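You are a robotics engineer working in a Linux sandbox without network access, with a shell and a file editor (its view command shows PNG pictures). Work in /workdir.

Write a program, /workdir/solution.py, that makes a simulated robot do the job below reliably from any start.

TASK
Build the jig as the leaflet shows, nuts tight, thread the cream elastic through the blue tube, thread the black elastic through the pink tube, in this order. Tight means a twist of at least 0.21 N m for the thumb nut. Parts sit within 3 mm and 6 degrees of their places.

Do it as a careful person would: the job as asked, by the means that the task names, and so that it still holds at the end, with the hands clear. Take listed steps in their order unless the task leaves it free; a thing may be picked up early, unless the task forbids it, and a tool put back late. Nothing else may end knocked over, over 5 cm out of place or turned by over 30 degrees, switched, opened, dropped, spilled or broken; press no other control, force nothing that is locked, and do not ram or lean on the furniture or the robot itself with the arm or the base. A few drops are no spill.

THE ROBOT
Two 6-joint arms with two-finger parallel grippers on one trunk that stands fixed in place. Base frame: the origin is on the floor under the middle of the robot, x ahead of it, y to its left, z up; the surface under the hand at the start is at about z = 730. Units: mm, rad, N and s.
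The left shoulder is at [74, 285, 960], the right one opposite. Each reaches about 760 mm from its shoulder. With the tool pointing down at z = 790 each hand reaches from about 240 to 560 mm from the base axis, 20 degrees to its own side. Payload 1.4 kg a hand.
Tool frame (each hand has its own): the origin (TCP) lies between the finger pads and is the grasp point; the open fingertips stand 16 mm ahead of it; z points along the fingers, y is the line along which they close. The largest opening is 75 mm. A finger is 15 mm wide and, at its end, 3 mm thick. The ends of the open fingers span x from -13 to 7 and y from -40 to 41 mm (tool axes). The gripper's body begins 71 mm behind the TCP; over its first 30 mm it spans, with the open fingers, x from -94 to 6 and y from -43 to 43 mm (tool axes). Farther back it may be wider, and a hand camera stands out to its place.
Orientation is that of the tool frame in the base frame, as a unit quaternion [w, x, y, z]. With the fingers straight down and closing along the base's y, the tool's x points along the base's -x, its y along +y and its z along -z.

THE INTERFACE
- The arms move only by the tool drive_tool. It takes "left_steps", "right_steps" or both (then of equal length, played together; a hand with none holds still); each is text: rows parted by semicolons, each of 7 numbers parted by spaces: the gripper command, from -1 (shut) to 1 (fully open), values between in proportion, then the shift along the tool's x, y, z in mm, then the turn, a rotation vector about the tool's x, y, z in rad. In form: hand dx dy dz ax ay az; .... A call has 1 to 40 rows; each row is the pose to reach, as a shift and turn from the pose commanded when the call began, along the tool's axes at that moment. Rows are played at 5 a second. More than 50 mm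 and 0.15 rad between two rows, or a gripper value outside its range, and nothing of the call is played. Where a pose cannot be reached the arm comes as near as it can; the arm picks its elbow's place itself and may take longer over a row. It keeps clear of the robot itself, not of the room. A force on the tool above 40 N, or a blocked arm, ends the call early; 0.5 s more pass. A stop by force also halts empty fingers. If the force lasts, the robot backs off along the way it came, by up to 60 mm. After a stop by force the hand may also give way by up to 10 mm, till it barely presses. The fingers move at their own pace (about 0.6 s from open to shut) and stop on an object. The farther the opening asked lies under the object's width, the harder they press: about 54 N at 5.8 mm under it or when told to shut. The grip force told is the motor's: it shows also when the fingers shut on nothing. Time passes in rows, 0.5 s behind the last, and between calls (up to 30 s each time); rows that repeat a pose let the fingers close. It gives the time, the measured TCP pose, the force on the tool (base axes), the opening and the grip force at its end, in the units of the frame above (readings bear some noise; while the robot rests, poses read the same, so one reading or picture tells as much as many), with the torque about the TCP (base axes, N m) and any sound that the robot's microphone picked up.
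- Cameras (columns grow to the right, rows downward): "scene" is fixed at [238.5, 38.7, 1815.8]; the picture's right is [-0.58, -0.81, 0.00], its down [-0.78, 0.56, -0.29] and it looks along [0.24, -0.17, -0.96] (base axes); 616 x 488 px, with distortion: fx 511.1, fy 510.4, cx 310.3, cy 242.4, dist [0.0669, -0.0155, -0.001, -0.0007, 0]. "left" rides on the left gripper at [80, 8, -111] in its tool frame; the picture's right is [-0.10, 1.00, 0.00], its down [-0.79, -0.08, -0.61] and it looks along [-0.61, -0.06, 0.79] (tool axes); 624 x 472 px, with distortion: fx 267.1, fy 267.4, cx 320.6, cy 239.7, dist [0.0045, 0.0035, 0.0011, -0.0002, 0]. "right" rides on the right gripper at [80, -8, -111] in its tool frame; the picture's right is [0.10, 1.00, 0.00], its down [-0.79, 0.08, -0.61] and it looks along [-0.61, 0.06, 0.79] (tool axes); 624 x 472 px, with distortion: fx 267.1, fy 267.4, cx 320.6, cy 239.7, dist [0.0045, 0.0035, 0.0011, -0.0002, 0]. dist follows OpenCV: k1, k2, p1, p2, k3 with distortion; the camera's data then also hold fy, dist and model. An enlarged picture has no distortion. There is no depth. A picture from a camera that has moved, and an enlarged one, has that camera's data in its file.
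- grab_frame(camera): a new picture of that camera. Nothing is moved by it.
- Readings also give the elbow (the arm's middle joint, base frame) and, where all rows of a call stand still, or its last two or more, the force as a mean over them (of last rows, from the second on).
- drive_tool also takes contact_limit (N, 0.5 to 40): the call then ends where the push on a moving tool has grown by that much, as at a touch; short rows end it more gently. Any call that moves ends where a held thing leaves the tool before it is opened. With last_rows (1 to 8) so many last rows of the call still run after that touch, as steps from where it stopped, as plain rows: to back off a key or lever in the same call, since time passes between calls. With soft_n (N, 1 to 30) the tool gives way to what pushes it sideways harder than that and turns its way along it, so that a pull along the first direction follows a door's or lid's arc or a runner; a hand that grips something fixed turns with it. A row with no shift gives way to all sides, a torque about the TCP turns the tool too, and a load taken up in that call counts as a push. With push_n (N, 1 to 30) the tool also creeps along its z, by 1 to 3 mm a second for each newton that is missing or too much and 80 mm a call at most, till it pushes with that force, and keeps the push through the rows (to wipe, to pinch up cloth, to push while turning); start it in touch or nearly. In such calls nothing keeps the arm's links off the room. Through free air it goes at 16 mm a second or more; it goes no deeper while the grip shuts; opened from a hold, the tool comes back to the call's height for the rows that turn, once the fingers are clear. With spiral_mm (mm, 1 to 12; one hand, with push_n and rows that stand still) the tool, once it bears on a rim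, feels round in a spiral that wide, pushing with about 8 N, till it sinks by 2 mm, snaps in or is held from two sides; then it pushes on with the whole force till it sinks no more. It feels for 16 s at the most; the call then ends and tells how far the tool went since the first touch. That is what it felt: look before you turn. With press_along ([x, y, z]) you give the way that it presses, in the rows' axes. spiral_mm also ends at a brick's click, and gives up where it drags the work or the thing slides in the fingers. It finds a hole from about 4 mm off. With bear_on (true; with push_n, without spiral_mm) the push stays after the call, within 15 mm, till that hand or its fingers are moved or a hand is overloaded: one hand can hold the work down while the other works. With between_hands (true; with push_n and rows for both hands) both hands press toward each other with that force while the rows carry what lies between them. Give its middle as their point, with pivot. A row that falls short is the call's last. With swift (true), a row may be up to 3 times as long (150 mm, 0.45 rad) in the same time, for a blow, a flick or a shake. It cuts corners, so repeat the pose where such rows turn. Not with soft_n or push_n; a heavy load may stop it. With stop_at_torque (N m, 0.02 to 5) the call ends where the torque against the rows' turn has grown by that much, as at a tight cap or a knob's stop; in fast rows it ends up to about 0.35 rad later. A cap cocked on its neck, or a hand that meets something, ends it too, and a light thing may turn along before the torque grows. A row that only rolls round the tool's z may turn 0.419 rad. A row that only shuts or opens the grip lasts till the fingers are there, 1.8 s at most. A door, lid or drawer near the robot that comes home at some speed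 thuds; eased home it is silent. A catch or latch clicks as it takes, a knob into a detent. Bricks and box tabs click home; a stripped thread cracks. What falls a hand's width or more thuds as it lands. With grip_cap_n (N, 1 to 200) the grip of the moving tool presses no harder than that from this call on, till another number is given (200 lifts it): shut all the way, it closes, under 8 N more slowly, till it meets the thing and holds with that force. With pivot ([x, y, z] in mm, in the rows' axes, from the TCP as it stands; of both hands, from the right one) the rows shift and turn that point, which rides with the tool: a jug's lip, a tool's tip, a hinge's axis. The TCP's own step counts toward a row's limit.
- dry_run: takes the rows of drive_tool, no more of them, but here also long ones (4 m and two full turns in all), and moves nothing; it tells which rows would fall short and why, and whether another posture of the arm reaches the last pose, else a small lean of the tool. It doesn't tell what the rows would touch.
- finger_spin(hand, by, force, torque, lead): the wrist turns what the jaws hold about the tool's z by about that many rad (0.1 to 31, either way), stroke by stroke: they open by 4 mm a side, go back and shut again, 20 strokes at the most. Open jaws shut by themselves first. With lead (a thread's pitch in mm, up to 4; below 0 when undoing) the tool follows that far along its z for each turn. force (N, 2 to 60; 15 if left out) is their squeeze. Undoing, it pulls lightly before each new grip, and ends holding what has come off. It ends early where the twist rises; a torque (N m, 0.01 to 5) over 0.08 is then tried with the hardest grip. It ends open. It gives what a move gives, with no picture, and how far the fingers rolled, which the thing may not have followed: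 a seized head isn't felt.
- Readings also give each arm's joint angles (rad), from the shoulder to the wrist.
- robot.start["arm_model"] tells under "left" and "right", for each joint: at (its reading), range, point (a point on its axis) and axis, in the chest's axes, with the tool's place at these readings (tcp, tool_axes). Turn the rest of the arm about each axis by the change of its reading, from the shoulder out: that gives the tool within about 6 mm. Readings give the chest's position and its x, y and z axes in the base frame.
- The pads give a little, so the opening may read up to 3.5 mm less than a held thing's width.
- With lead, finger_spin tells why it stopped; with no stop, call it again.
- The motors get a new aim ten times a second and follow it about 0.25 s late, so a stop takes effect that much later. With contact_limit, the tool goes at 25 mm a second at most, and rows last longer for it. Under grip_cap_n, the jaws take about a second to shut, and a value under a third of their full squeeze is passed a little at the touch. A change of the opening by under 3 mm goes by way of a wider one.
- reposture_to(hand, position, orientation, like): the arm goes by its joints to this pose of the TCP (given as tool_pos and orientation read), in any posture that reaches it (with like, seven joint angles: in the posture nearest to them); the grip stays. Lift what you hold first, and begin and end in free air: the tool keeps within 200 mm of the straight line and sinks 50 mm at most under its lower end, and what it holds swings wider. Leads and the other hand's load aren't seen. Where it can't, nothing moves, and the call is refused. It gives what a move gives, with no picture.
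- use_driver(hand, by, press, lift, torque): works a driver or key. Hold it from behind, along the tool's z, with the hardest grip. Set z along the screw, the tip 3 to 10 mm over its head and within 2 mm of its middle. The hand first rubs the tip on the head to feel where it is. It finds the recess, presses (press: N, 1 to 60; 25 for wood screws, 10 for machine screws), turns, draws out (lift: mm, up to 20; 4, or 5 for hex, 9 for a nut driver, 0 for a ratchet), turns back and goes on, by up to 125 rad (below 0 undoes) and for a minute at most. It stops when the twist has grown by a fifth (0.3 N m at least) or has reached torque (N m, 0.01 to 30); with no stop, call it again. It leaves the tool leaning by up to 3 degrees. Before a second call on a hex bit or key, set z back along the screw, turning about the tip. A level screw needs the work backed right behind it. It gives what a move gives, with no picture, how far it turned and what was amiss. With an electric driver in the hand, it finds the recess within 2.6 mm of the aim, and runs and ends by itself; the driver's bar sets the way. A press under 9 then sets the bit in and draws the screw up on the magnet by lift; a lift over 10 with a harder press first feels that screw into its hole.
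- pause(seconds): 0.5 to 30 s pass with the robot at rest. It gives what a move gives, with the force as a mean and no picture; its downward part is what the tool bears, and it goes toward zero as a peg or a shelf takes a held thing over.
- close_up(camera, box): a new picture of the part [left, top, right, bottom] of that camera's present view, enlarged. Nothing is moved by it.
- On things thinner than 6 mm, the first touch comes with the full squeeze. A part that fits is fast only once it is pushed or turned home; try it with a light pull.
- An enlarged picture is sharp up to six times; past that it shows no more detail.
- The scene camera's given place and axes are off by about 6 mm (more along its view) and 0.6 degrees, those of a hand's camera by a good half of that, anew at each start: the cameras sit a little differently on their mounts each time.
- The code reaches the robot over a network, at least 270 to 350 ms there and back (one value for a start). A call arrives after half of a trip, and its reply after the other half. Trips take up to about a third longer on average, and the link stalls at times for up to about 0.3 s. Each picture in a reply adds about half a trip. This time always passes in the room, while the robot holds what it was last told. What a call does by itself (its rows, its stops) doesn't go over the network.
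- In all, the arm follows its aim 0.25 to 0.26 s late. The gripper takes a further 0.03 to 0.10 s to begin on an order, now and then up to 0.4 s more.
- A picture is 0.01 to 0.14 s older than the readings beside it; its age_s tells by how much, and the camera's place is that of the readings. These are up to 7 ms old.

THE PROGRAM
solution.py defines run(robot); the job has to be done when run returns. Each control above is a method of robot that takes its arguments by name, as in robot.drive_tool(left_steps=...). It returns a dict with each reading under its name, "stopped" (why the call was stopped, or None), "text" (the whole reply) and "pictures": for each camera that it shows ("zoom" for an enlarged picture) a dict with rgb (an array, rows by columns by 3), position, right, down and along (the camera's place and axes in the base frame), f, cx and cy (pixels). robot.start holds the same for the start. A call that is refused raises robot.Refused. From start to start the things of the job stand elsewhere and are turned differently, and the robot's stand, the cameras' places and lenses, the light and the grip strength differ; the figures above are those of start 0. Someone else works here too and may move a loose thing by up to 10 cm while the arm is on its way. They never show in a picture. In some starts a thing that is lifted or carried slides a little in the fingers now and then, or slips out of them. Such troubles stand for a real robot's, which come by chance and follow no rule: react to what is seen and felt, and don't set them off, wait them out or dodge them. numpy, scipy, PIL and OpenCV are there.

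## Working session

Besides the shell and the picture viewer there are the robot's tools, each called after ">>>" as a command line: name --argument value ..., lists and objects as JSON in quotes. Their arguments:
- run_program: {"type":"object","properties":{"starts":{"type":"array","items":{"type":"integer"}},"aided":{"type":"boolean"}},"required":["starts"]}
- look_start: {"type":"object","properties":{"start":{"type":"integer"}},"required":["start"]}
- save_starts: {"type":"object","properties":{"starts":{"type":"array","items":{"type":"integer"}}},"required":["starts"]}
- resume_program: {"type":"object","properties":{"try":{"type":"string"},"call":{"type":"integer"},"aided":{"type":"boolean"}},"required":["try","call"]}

Start 0 reads:
clock: 0.0
left_tool_pos: [270.8, 33.7, 983.2]
left_orientation: [0.004, 0.005, 1.0, 0.002]
left_contact_force: [-0.4, -0.2, -0.4]
left_moment: [0.03, 0.03, 0.02]
left_width: 74.8
left_grasp_force: 0.1
left_joint angles: [0.812, 0.375, 0.0, 1.363, 1.4, 1.58, 0.801]
left_elbow: [141.3, 213.7, 1206.4]
right_tool_pos: [198.7, -520.1, 961.0]
right_orientation: [-0.001, 0.005, 1.0, -0.007]
right_contact_force: [0.0, -0.6, 0.0]
right_moment: [0.02, -0.01, -0.02]
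right_width: 75.0
right_grasp_force: 0.1
right_joint angles: [-0.873, 0.051, 0.0, 1.85, 1.232, 1.581, -0.862]
right_elbow: [79.3, -326.5, 1222.8]
chest position: [0.1, -0.1, 960.1]
chest axes: [[1.0, -0.0004, 0.0], [0.0004, 1.0, 0.0], [0.0, 0.0, 1.0]]
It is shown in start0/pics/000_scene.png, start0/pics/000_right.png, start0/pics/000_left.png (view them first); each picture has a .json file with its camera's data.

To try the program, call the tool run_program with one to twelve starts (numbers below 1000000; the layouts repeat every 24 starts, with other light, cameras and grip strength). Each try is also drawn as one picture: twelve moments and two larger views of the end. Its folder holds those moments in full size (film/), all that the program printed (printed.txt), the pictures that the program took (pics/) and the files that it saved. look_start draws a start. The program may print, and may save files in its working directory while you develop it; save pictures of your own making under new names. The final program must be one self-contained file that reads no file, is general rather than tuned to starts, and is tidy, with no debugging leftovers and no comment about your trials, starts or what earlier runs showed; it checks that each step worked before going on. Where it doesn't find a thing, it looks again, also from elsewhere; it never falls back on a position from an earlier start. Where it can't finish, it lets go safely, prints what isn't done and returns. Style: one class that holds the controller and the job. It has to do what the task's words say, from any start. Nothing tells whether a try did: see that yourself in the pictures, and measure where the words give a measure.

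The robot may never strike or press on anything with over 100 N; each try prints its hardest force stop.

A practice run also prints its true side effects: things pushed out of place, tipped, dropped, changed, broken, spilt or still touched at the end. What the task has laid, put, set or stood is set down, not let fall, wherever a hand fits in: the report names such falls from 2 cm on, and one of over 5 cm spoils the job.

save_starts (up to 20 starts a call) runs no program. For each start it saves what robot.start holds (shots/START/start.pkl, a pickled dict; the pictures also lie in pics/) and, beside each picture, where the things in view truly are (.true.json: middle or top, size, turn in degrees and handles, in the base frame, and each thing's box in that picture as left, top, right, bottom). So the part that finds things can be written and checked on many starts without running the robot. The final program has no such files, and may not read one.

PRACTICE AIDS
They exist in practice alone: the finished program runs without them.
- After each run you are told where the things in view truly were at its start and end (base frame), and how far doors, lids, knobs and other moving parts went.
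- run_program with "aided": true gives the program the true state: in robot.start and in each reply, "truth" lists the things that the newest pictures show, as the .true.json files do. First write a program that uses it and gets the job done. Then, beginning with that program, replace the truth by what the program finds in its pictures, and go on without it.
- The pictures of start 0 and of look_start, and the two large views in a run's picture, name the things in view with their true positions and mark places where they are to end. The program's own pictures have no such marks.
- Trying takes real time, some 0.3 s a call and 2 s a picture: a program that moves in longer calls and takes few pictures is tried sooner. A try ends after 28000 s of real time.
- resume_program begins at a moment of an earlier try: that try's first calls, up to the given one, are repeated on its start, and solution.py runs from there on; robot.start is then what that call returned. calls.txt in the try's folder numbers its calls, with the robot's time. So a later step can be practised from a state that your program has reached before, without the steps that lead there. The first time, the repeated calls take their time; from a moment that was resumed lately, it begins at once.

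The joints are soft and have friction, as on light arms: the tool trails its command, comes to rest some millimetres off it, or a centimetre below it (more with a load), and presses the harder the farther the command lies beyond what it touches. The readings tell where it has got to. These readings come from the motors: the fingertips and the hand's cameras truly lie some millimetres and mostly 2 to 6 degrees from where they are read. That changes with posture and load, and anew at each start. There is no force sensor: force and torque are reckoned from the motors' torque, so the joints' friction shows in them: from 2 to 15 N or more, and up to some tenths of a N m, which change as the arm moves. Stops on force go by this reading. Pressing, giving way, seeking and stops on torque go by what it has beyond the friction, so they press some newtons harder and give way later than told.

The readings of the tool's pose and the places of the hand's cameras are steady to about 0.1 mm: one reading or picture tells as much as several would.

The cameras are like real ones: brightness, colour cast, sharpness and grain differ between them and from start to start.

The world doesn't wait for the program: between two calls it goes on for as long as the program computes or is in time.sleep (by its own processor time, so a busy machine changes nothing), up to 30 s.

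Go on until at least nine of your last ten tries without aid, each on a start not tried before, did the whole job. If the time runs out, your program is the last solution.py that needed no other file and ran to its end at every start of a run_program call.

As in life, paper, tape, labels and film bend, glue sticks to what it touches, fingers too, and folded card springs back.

```bash
cd /workdir; ls -laR . | head -50; cat start0/pics/*.json; nproc; free -g; python3 -c "import cv2, numpy, scipy; print(cv2.__version__, numpy.__version__, scipy.__version__)"
```

```text
.:
total 16
drwxr-xr-x  4 agent agent 4096 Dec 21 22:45 .
drwxr-xr-x 22 root  root  4096 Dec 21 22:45 ..
drwxr-xr-x  2 agent agent 4096 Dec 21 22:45 pics
drwxr-xr-x  3 agent agent 4096 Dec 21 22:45 start0

./pics:
total 8
drwxr-xr-x 2 agent agent 4096 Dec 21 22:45 .
drwxr-xr-x 4 agent agent 4096 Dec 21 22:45 ..

./start0:
total 12
drwxr-xr-x 3 agent agent 4096 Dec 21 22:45 .
drwxr-xr-x 4 agent agent 4096 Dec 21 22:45 ..
drwxr-xr-x 2 agent agent 4096 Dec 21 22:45 pics

./start0/pics:
total 1072
drwxr-xr-x 2 agent agent   4096 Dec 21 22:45 .
drwxr-xr-x 3 agent agent   4096 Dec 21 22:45 ..
-rw-r--r-- 1 agent agent    274 Jan  1  1970 000_left.json
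-rw-r--r-- 1 agent agent 341279 Jan  1  1970 000_left.png
-rw-r--r-- 1 agent agent    276 Jan  1  1970 000_right.json
-rw-r--r-- 1 agent agent 338714 Jan  1  1970 000_right.png
-rw-r--r-- 1 agent agent    273 Jan  1  1970 000_scene.json
-rw-r--r-- 1 agent agent 392701 Jan  1  1970 000_scene.png
{"position": [189.9, 42.0, 1094.1], "right": [0.1081, 0.9941, 0.0059], "down": [0.7814, -0.0887, 0.6177], "along": [0.6145, -0.0621, -0.7865], "f": 267.1, "cx": 320.6, "cy": 239.7, "fy": 267.4, "dist": [0.0045, 0.0035, 0.0011, -0.0002, 0], "model": "radial", "age_s": 0.029}{"position": [120.2, -525.5, 1071.8], "right": [-0.0881, 0.9961, -0.0119], "down": [0.7897, 0.0771, 0.6086], "along": [0.6071, 0.0442, -0.7934], "f": 267.1, "cx": 320.6, "cy": 239.7, "fy": 267.4, "dist": [0.0045, 0.0035, 0.0011, -0.0002, 0], "model": "radial", "age_s": 0.046}{"position": [238.5, 38.7, 1815.8], "right": [-0.581, -0.8139, 0.0], "down": [-0.7779, 0.5553, -0.2943], "along": [0.2396, -0.171, -0.9557], "f": 511.1, "cx": 310.3, "cy": 242.4, "fy": 510.4, "dist": [0.0669, -0.0155, -0.001, -0.0007, 0], "model": "radial", "age_s": 0.066}2
               total        used        free      shared  buff/cache   available
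Mem:               3           0           3           0           0           3
Swap:              0           0           0
4.12.0 2.3.5 1.16.1
```

View /workdir/start0/pics/000_scene.png

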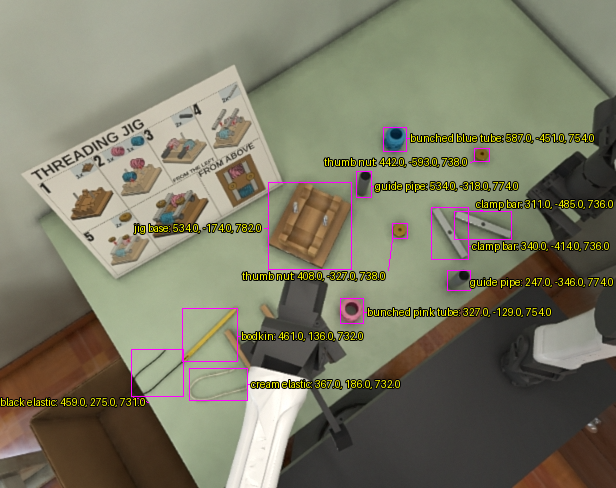

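View /workdir/start0/pics/000_right.png

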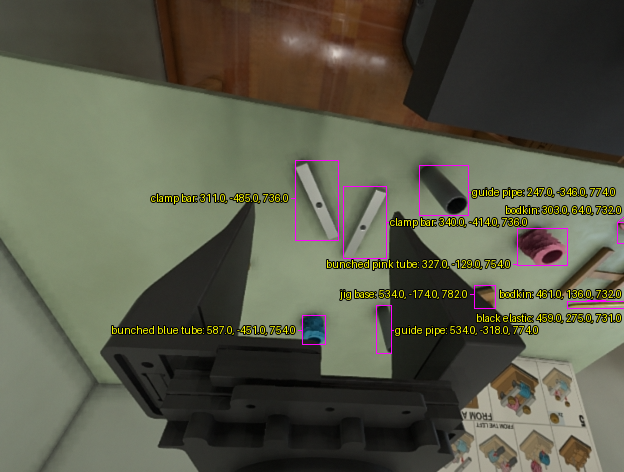

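View /workdir/start0/pics/000_left.png

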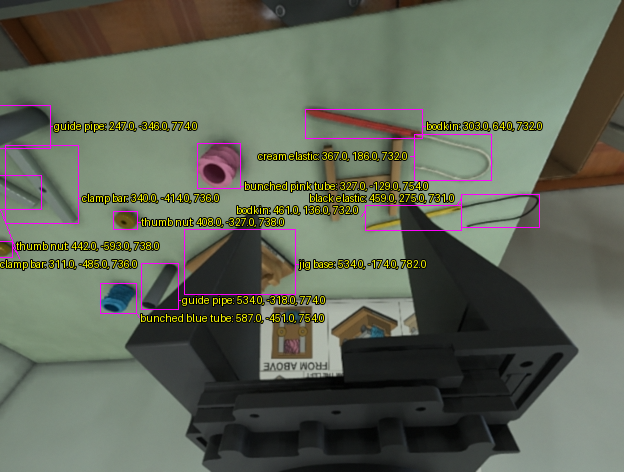

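>>> save_starts --starts '[0,1,2,3,4,5,6,7,8,9,10,11]'

```text
shots/0: start.pkl, pics/000_scene.true.json, pics/000_right.true.json, pics/000_left.true.json
shots/1: start.pkl, pics/000_scene.true.json, pics/000_right.true.json, pics/000_left.true.json
shots/2: start.pkl, pics/000_scene.true.json, pics/000_right.true.json, pics/000_left.true.json
shots/3: start.pkl, pics/000_scene.true.json, pics/000_right.true.json, pics/000_left.true.json
shots/4: start.pkl, pics/000_scene.true.json, pics/000_right.true.json, pics/000_left.true.json
shots/5: start.pkl, pics/000_scene.true.json, pics/000_right.true.json, pics/000_left.true.json
shots/6: start.pkl, pics/000_scene.true.json, pics/000_right.true.json, pics/000_left.true.json
shots/7: start.pkl, pics/000_scene.true.json, pics/000_right.true.json, pics/000_left.true.json
shots/8: start.pkl, pics/000_scene.true.json, pics/000_right.true.json, pics/000_left.true.json
shots/9: start.pkl, pics/000_scene.true.json, pics/000_right.true.json, pics/000_left.true.json
shots/10: start.pkl, pics/000_scene.true.json, pics/000_right.true.json, pics/000_left.true.json
shots/11: start.pkl, pics/000_scene.true.json, pics/000_right.true.json, pics/000_left.true.json
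```

```bash
cd /workdir; ls -R shots | head -40; cat shots/0/*.true.json | head -100; ls pics | head
```

```text
shots:
0
1
10
11
2
3
4
5
6
7
8
9

shots/0:
pics
start.pkl

shots/0/pics:
000_left.json
000_left.png
000_left.true.json
000_right.json
000_right.png
000_right.true.json
000_scene.json
000_scene.png
000_scene.true.json

shots/1:
pics
start.pkl

shots/1/pics:
000_left.json
000_left.png
000_left.true.json
000_right.json
000_right.png
000_right.true.jsoncat: 'shots/0/*.true.json': No such file or directory
```

```bash
cd /workdir; python3 -c "
import json,pickle
d=json.load(open('shots/0/pics/000_scene.true.json'))
print(type(d))
for t in (d if isinstance(d,list) else d.items()): print(t)
s=pickle.load(open('shots/0/start.pkl','rb'))
for k,v in s.items():
    if k!='pictures': print(k,':',v)
for k,v in s['pictures'].items(): print(k,{a:(b if a!='rgb' else b.shape) for a,b in v.items()})
"
```

```text
<class 'dict'>
('time_s', 0.0)
('things', [{'name': 'jig base', 'centre': [534.0, -174.0, 782.0], 'size': [130.0, 160.0, 104.0], 'yaw': -151.0, 'tilt': 0, 'foot_top_z': [730.0, 834.0], 'box': [268, 182, 351, 269]}, {'name': 'bunched blue tube', 'centre': [587.0, -451.0, 754.0], 'size': [45.0, 45.0, 48.0], 'yaw': -43.0, 'tilt': 0, 'foot_top_z': [730.0, 778.0], 'box': [383, 127, 406, 151]}, {'name': 'guide pipe', 'centre': [247.0, -346.0, 774.0], 'size': [25.0, 25.0, 88.0], 'yaw': -130.0, 'tilt': 0, 'foot_top_z': [730.0, 818.0], 'box': [447, 270, 470, 290]}, {'name': 'clamp bar', 'centre': [340.0, -414.0, 736.0], 'size': [16.0, 125.0, 12.0], 'yaw': -99.0, 'tilt': 0, 'foot_top_z': [730.0, 742.0], 'box': [431, 207, 468, 259]}, {'name': 'bunched pink tube', 'centre': [327.0, -129.0, 754.0], 'size': [45.0, 45.0, 48.0], 'yaw': -94.0, 'tilt': 0, 'foot_top_z': [730.0, 778.0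], 'box': [340, 298, 363, 323]}, {'name': 'guide pipe', 'centre': [534.0, -318.0, 774.0], 'size': [25.0, 25.0, 88.0], 'yaw': -155.0, 'tilt': 0, 'foot_top_z': [730.0, 818.0], 'box': [356, 171, 371, 197]}, {'name': 'clamp bar', 'centre': [311.0, -485.0, 736.0], 'size': [16.0, 125.0, 12.0], 'yaw': 121.0, 'tilt': 0, 'foot_top_z': [730.0, 742.0], 'box': [454, 211, 511, 239]}, {'name': 'thumb nut', 'centre': [442.0, -593.0, 738.0], 'size': [30.0, 30.0, 16.0], 'yaw': -88.0, 'tilt': 0, 'foot_top_z': [730.0, 746.0], 'box': [474, 148, 489, 161]}, {'name': 'thumb nut', 'centre': [408.0, -327.0, 738.0], 'size': [30.0, 30.0, 16.0], 'yaw': 112.0, 'tilt': 0, 'foot_top_z': [730.0, 746.0], 'box': [392, 223, 407, 238]}, {'name': 'cream elastic', 'centre': [367.0, 186.0, 732.0], 'corners': [[371.0, 132.0, 731.0], [396.0, 223.0, 731.0], [371.0, 232.0, 731.0], [326.0, 135.0, 732.0]], 'top_z': 733.0, 'box': [189, 368, 247, 400]}, {'name': 'blue tube', 'top': [587.0, -451.0, 754.0], 'size': [21.0, 21.0], 'yaw': -43.0}, {'name': 'black elastic', 'centre': [459.0, 275.0, 731.0], 'corners': [[447.0, 211.0, 732.0], [488.0, 229.0, 731.0], [467.0, 320.0, 730.0], [442.0, 317.0, 731.0]], 'top_z': 733.0, 'box': [131, 349, 183, 396]}, {'name': 'pink tube', 'top': [327.0, -129.0, 754.0], 'size': [21.0, 21.0], 'yaw': -94.0}, {'name': 'bodkin', 'centre': [303.0, 64.0, 732.0], 'size': [150.0, 8.0, 5.0], 'yaw': -108.0, 'tilt': 0, 'foot_top_z': [730.0, 735.0]}, {'name': 'bodkin', 'centre': [461.0, 136.0, 732.0], 'size': [150.0, 8.0, 5.0], 'yaw': -80.0, 'tilt': 0, 'foot_top_z': [730.0, 735.0], 'box': [182, 308, 237, 361]}])
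stopped : None
text : clock: 0.0
left_tool_pos: [270.8, 33.7, 983.2]
left_orientation: [0.004, 0.005, 1.0, 0.002]
left_contact_force: [-0.4, -0.2, -0.4]
left_moment: [0.03, 0.03, 0.02]
left_width: 74.8
left_grasp_force: 0.1
left_joint angles: [0.812, 0.375, 0.0, 1.363, 1.4, 1.58, 0.801]
left_elbow: [141.3, 213.7, 1206.4]
right_tool_pos: [198.7, -520.1, 961.0]
right_orientation: [-0.001, 0.005, 1.0, -0.007]
right_contact_force: [0.0, -0.6, 0.0]
right_moment: [0.02, -0.01, -0.02]
right_width: 75.0
right_grasp_force: 0.1
right_joint angles: [-0.873, 0.051, 0.0, 1.85, 1.232, 1.581, -0.862]
right_elbow: [79.3, -326.5, 1222.8]
chest position: [0.1, -0.1, 960.1]
chest axes: [[1.0, -0.0004, 0.0], [0.0004, 1.0, 0.0], [0.0, 0.0, 1.0]]
clock : 0.0
left_tool_pos : [270.8, 33.7, 983.2]
left_orientation : [0.004, 0.005, 1.0, 0.002]
left_contact_force : [-0.4, -0.2, -0.4]
left_moment : [0.03, 0.03, 0.02]
left_width : 74.8
left_grasp_force : 0.1
left_joint angles : [0.812, 0.375, 0.0, 1.363, 1.4, 1.58, 0.801]
left_elbow : [141.3, 213.7, 1206.4]
right_tool_pos : [198.7, -520.1, 961.0]
right_orientation : [-0.001, 0.005, 1.0, -0.007]
right_contact_force : [0.0, -0.6, 0.0]
right_moment : [0.02, -0.01, -0.02]
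right_width : 75.0
right_grasp_force : 0.1
right_joint angles : [-0.873, 0.051, 0.0, 1.85, 1.232, 1.581, -0.862]
right_elbow : [79.3, -326.5, 1222.8]
chest position : [0.1, -0.1, 960.1]
chest axes : [[1.0, -0.0004, 0.0], [0.0004, 1.0, 0.0], [0.0, 0.0, 1.0]]
arm_model : {'left': {'at': [0.81158, 0.37472, 0.0, 1.3638, 1.40028, 1.57917, 0.80093], 'range': [[-2.58309, 3.01942], [-1.53589, 2.05949], [0.0, 0.0], [0.03491, 3.05433], [-1.53589, 1.53589], [0.03491, 3.10669], [-2.05949, 2.05949]], 'point': [[60.0, 300.0, -40.9], [73.7, 285.5, 0.0], [73.7, 285.5, 0.0], [140.3, 215.4, 245.7], [313.4, 32.9, 263.9], [340.8, 4.1, 190.0], [313.9, 32.9, 154.6]], 'axis': [[0.0, 0.0, -1.0], [0.7254, 0.6883, 0.0], [0.0, 0.0, 0.0], [0.7254, 0.6883, 0.0], [0.7254, 0.6883, 0.0], [0.6883, -0.7254, 0.0027], [-0.0079, -0.0038, 1.0]], 'slides': [False, False, False, False, False, False, False], 'tcp': [270.9, 33.9, 23.3], 'tool_axes': [[-0.9999, 0.0108, -0.0079], [0.0107, 0.9999, 0.0038], [0.0079, 0.0038, -1.0]]}, 'right': {'at': [-0.87179, 0.04992, 0.0, 1.85022, 1.23273, 1.58127, -0.86254], 'range': [[-2.58309, 3.01942], [-1.53589, 2.05949], [0.0, 0.0], [0.03491, 3.05433], [-1.53589, 1.53589], [0.03491, 3.10669], [-2.05949, 2.05949]], 'point': [[60.0, -300.0, -40.9], [72.9, -315.3, 0.0], [72.9, -315.3, 0.0], [81.4, -325.4, 263.7], [243.0, -517.7, 241.2], [268.8, -548.5, 167.5], [243.3, -518.7, 131.9]], 'axis': [[0.0, 0.0, 1.0], [0.7655, 0.6434, 0.0], [0.0, 0.0, 0.0], [0.7655, 0.6434, 0.0], [0.7655, 0.6434, 0.0], [-0.6434, 0.7655, -0.0087], [-0.0025, -0.0135, -0.9999]], 'slides': [False, False, False, False, False, False, False], 'tcp': [199.0, -520.0, 1.0], 'tool_axes': [[-1.0, 0.0094, 0.0023], [0.0093, 0.9999, -0.0135], [-0.0025, -0.0135, -0.9999]]}}
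scene {'position': array([ 238.5,   38.7, 1815.8]), 'right': array([-0.581 , -0.8139,  0.    ]), 'down': array([-0.7779,  0.5553, -0.2943]), 'along': array([ 0.2396, -0.171 , -0.9557]), 'f': 511.1, 'cx': 310.3, 'cy': 242.4, 'fy': 510.4, 'dist': array([ 0.0669, -0.0155, -0.001 , -0.0007,  0.    ]), 'model': 'radial', 'age_s': 0.066, 'rgb': (488, 616, 3)}
right {'position': array([ 120.2, -525.5, 1071.8]), 'right': array([-0.0881,  0.9961, -0.0119]), 'down': array([0.7897, 0.0771, 0.6086]), 'along': array([ 0.6071,  0.0442, -0.7934]), 'f': 267.1, 'cx': 320.6, 'cy': 239.7, 'fy': 267.4, 'dist': array([ 0.0045,  0.0035,  0.0011, -0.0002,  0.    ]), 'model': 'radial', 'age_s': 0.046, 'rgb': (472, 624, 3)}
left {'position': array([ 189.9,   42. , 1094.1]), 'right': array([0.1081, 0.9941, 0.0059]), 'down': array([ 0.7814, -0.0887,  0.6177]), 'along': array([ 0.6145, -0.0621, -0.7865]), 'f': 267.1, 'cx': 320.6, 'cy': 239.7, 'fy': 267.4, 'dist': array([ 0.0045,  0.0035,  0.0011, -0.0002,  0.    ]), 'model': 'radial', 'age_s': 0.029, 'rgb': (472, 624, 3)}
```

```bash
cd /workdir; mkdir -p tmp; python3 -c "
import cv2,numpy as np
for part in range(2):
    ims=[cv2.imread(f'shots/{i}/pics/000_scene.png') for i in range(part*6,part*6+6)]
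    print([i.shape for i in ims])
    ims=[cv2.resize(i,(616,488)) for i in ims]
    m=np.vstack([np.hstack(ims[:3]),np.hstack(ims[3:])])
    cv2.imwrite(f'tmp/m{part}.png',m)
"
```

```text
[(488, 616, 3), (488, 616, 3), (488, 616, 3), (488, 616, 3), (488, 616, 3), (488, 616, 3)]
[(488, 616, 3), (488, 616, 3), (488, 616, 3), (488, 616, 3), (488, 616, 3), (488, 616, 3)]
```

View /workdir/tmp/m0.png

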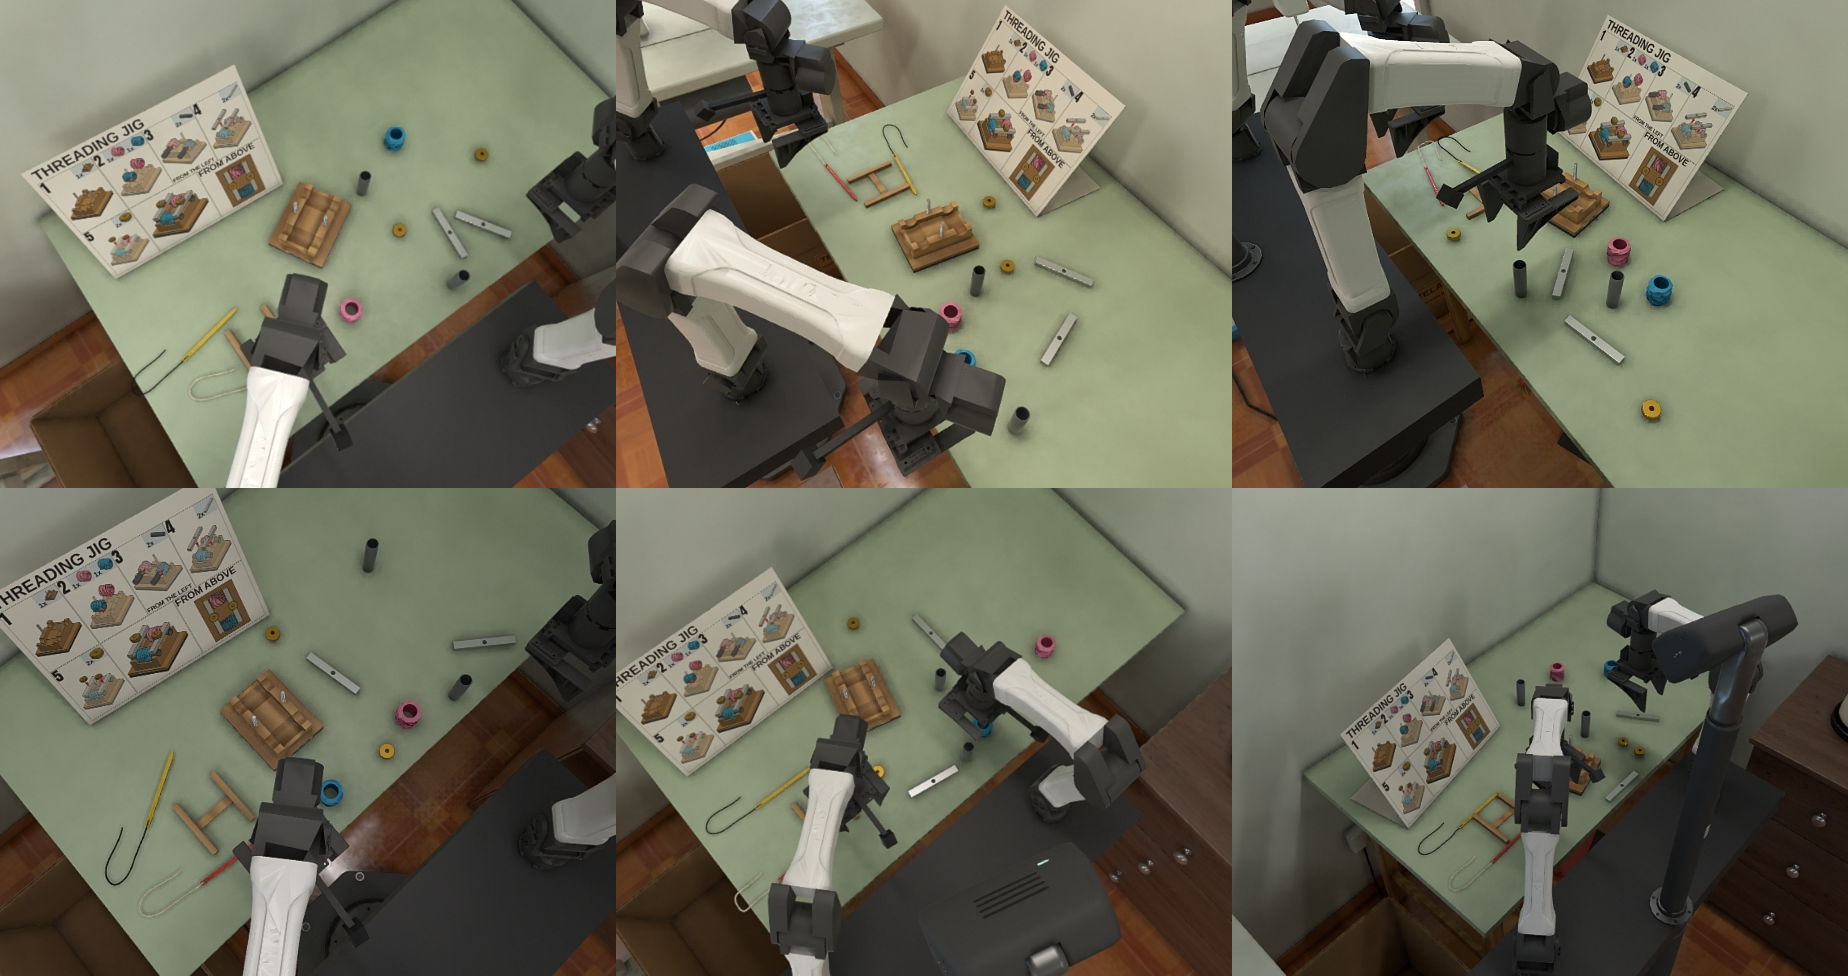

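View /workdir/tmp/m1.png

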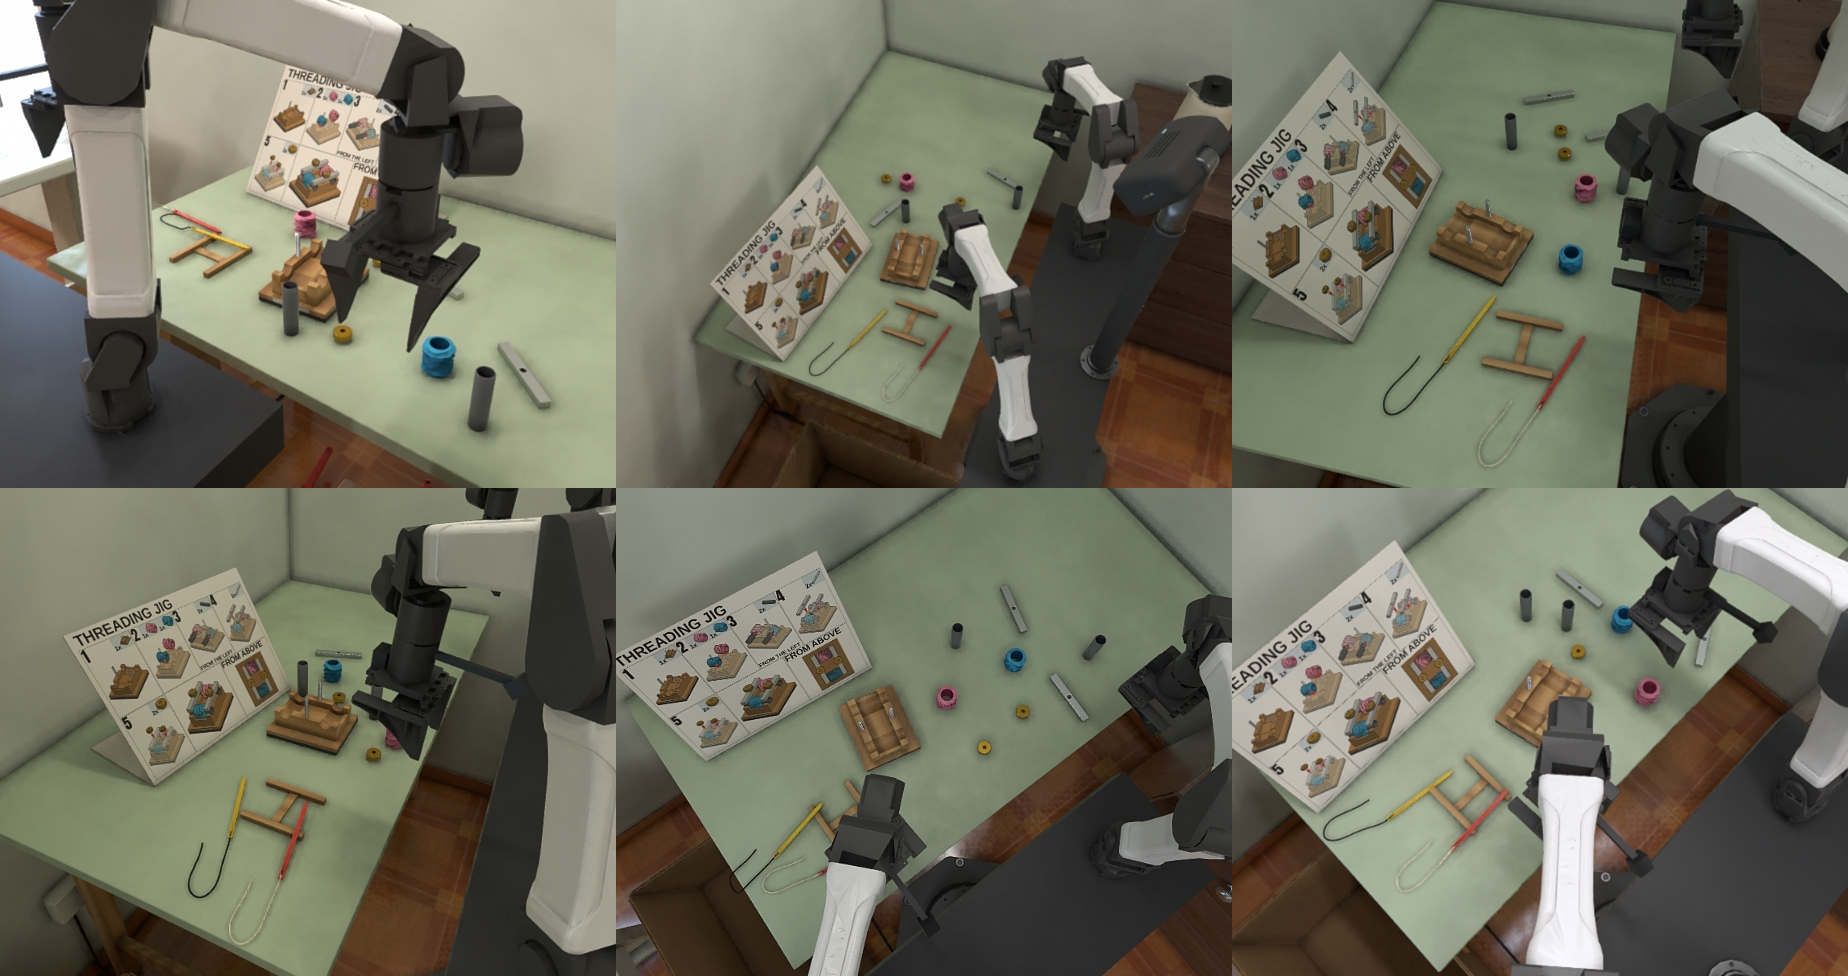

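```bash
cd /workdir; cat > solution.py <<'E'
import cv2
def run(robot):
    def cu(name, cam, box):
        r = robot.close_up(camera=cam, box=box)
        print(r['text'])
        p = r['pictures']['zoom']
        print({k:v for k,v in p.items() if k!='rgb'}, p['rgb'].shape)
    cu('a','scene',[0,40,290,290])
    cu('a','scene',[10,140,140,240])
    cu('a','scene',[70,90,190,190])
    cu('a','scene',[120,80,240,180])
    cu('a','scene',[150,60,260,160])
    cu('a','scene',[40,210,150,290])
    cu('a','scene',[90,170,200,260])
    cu('a','scene',[170,130,270,220])
    cu('a','scene',[210,185,320,290])
E
```

```text
(no output)
```

>>> run_program --starts '[10]'

```text
start 10: the program ran to its end; ended at 5 s after 9 calls; force stops 0; side effects: none; picture: runs/002_start10/film.png
truly, at the start (base frame, mm): jig base middle [551.0, -114.0, 782.0], turned 78.0 degrees; bunched blue tube middle [491.0, -453.0, 754.0], turned 104.0 degrees; guide pipe middle [403.0, -605.0, 774.0], turned 127.0 degrees; clamp bar middle [351.0, -500.0, 736.0], turned 85.0 degrees; bunched pink tube middle [513.0, -273.0, 754.0], turned -165.0 degrees; guide pipe middle [612.0, -376.0, 774.0], turned -75.0 degrees; clamp bar middle [598.0, -539.0, 736.0], turned 74.0 degrees; thumb nut middle [387.0, -393.0, 738.0], turned -93.0 degrees; thumb nut middle [374.0, -273.0, 738.0], turned -43.0 degrees; cream elastic middle [406.0, 227.0, 732.0]; blue tube top [491.0, -453.0, 754.0], turned 104.0 degrees; black elastic middle [462.0, 290.0, 728.0]; pink tube top [513.0, -273.0, 754.0], turned -165.0 degrees; bodkin middle [358.0, 96.0, 732.0], turned -100.0 degrees; bodkin middle [471.0, 153.0, 740.0], turned -78.0 degrees
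truly, at the end (base frame, mm): jig base middle [551.0, -114.0, 782.0], turned 78.0 degrees; bunched blue tube middle [491.0, -453.0, 754.0], turned 104.0 degrees; guide pipe middle [403.0, -605.0, 774.0], turned 127.0 degrees; clamp bar middle [351.0, -500.0, 736.0], turned 85.0 degrees; bunched pink tube middle [513.0, -273.0, 754.0], turned -165.0 degrees; guide pipe middle [612.0, -376.0, 774.0], turned -75.0 degrees; clamp bar middle [598.0, -539.0, 736.0], turned 74.0 degrees; thumb nut middle [387.0, -393.0, 738.0], turned -93.0 degrees; thumb nut middle [374.0, -273.0, 738.0], turned -43.0 degrees; cream elastic middle [406.0, 227.0, 732.0]; blue tube top [491.0, -453.0, 754.0], turned 104.0 degrees; black elastic middle [462.0, 290.0, 728.0]; pink tube top [513.0, -273.0, 754.0], turned -165.0 degrees; bodkin middle [358.0, 96.0, 732.0], turned -100.0 degrees; bodkin middle [471.0, 153.0, 740.0], turned -78.0 degrees
766,  0.5808, -0.2441]), 'along': array([ 0.1954, -0.1462, -0.9698]), 'f': 984.2, 'cx': 606.5, 'cy': 393.9, 'age_s': 0.025} (488, 616, 3)
4.91 times; it has an f, cx and cy of its own
{'position': array([ 258.9,  -30.2, 1823.1]), 'right': array([-0.5989, -0.8008,  0.    ]), 'down': array([-0.7766,  0.5808, -0.2441]), 'along': array([ 0.1954, -0.1462, -0.9698]), 'f': 2459.9, 'cx': 1443.6, 'cy': 498.2, 'age_s': 0.04} (488, 616, 3)
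4.91 times; it has an f, cx and cy of its own
{'position': array([ 258.9,  -30.2, 1823.1]), 'right': array([-0.5989, -0.8008,  0.    ]), 'down': array([-0.7766,  0.5808, -0.2441]), 'along': array([ 0.1954, -0.1462, -0.9698]), 'f': 2455.9, 'cx': 1180.2, 'cy': 740.7, 'age_s': 0.032} (488, 616, 3)
4.90 times; it has an f, cx and cy of its own
{'position': array([ 258.9,  -30.2, 1823.1]), 'right': array([-0.5989, -0.8008,  0.    ]), 'down': array([-0.7766,  0.5808, -0.2441]), 'along': array([ 0.1954, -0.1462, -0.9698]), 'f': 2453.9, 'cx': 940.1, 'cy': 790.1, 'age_s': 0.05} (488, 616, 3)
4.92 times; it has an f, cx and cy of its own
{'position': array([ 258.9,  -30.2, 1823.1]), 'right': array([-0.5989, -0.8008,  0.    ]), 'down': array([-0.7766,  0.5808, -0.2441]), 'along': array([ 0.1954, -0.1462, -0.9698]), 'f': 2463.9, 'cx': 821.3, 'cy': 889.8, 'age_s': 0.041} (488, 616, 3)
5.80 times; it has an f, cx and cy of its own
{'position': array([ 258.9,  -30.2, 1823.1]), 'right': array([-0.5989, -0.8008,  0.    ]), 'down': array([-0.7766,  0.5808, -0.2441]), 'along': array([ 0.1954, -0.1462, -0.9698]), 'f': 2900.6, 'cx': 1537.8, 'cy': 199.5, 'age_s': 0.019} (488, 616, 3)
5.44 times; it has an f, cx and cy of its own
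{'position': array([ 258.9,  -30.2, 1823.1]), 'right': array([-0.5989, -0.8008,  0.    ]), 'down': array([-0.7766,  0.5808, -0.2441]), 'along': array([ 0.1954, -0.1462, -0.9698]), 'f': 2722.2, 'cx': 1197.8, 'cy': 391.9, 'age_s': 0.034} (488, 616, 3)
5.43 times; it has an f, cx and cy of its own
{'position': array([ 258.9,  -30.2, 1823.1]), 'right': array([-0.5989, -0.8008,  0.    ]), 'down': array([-0.7766,  0.5808, -0.2441]), 'along': array([ 0.1954, -0.1462, -0.9698]), 'f': 2717.3, 'cx': 795.3, 'cy': 608.4, 'age_s': 0.042} (488, 616, 3)
4.64 times; it has an f, cx and cy of its own
{'position': array([ 258.9,  -30.2, 1823.1]), 'right': array([-0.5989, -0.8008,  0.    ]), 'down': array([-0.7766,  0.5808, -0.2441]), 'along': array([ 0.1954, -0.1462, -0.9698]), 'f': 2322.6, 'cx': 517.4, 'cy': 266.5, 'age_s': 0.047} (488, 616, 3)
```

```bash
cd /workdir; ls -R runs/002_start10; cat runs/002_start10/calls.txt; python3 -c "
import cv2,numpy as np,glob
f=sorted(glob.glob('runs/002_start10/pics/*zoom*.png'))
print(f)
ims=[cv2.imread(i) for i in f]
m=np.vstack([np.hstack(ims[0:3]),np.hstack(ims[3:6]),np.hstack(ims[6:9])])
cv2.imwrite('tmp/m.png',m)
"
```

```text
runs/002_start10:
calls.txt
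film
film.png
pics
printed.txt
solution.py

runs/002_start10/film:
00_0s.png
01_0s.png
02_0s.png
03_0s.png
04_0s.png
05_0s.png
06_5s.png
07_5s.png
08_5s.png
09_5s.png
10_5s.png
11_5s.png

runs/002_start10/pics:
000_left.json
000_left.png
000_right.json
000_right.png
000_scene.json
000_scene.png
001_zoom.json
001_zoom.png
002_zoom.json
002_zoom.png
003_zoom.json
003_zoom.png
004_zoom.json
004_zoom.png
005_zoom.json
005_zoom.png
006_zoom.json
006_zoom.png
007_zoom.json
007_zoom.png
008_zoom.json
008_zoom.png
009_zoom.json
009_zoom.png
1 0.3 s close_up
2 0.8 s close_up
3 1.4 s close_up
4 2.0 s close_up
5 2.5 s close_up
6 3.1 s close_up
7 3.7 s close_up
8 4.3 s close_up
9 4.8 s close_up
['runs/002_start10/pics/001_zoom.png', 'runs/002_start10/pics/002_zoom.png', 'runs/002_start10/pics/003_zoom.png', 'runs/002_start10/pics/004_zoom.png', 'runs/002_start10/pics/005_zoom.png', 'runs/002_start10/pics/006_zoom.png', 'runs/002_start10/pics/007_zoom.png', 'runs/002_start10/pics/008_zoom.png', 'runs/002_start10/pics/009_zoom.png']
```

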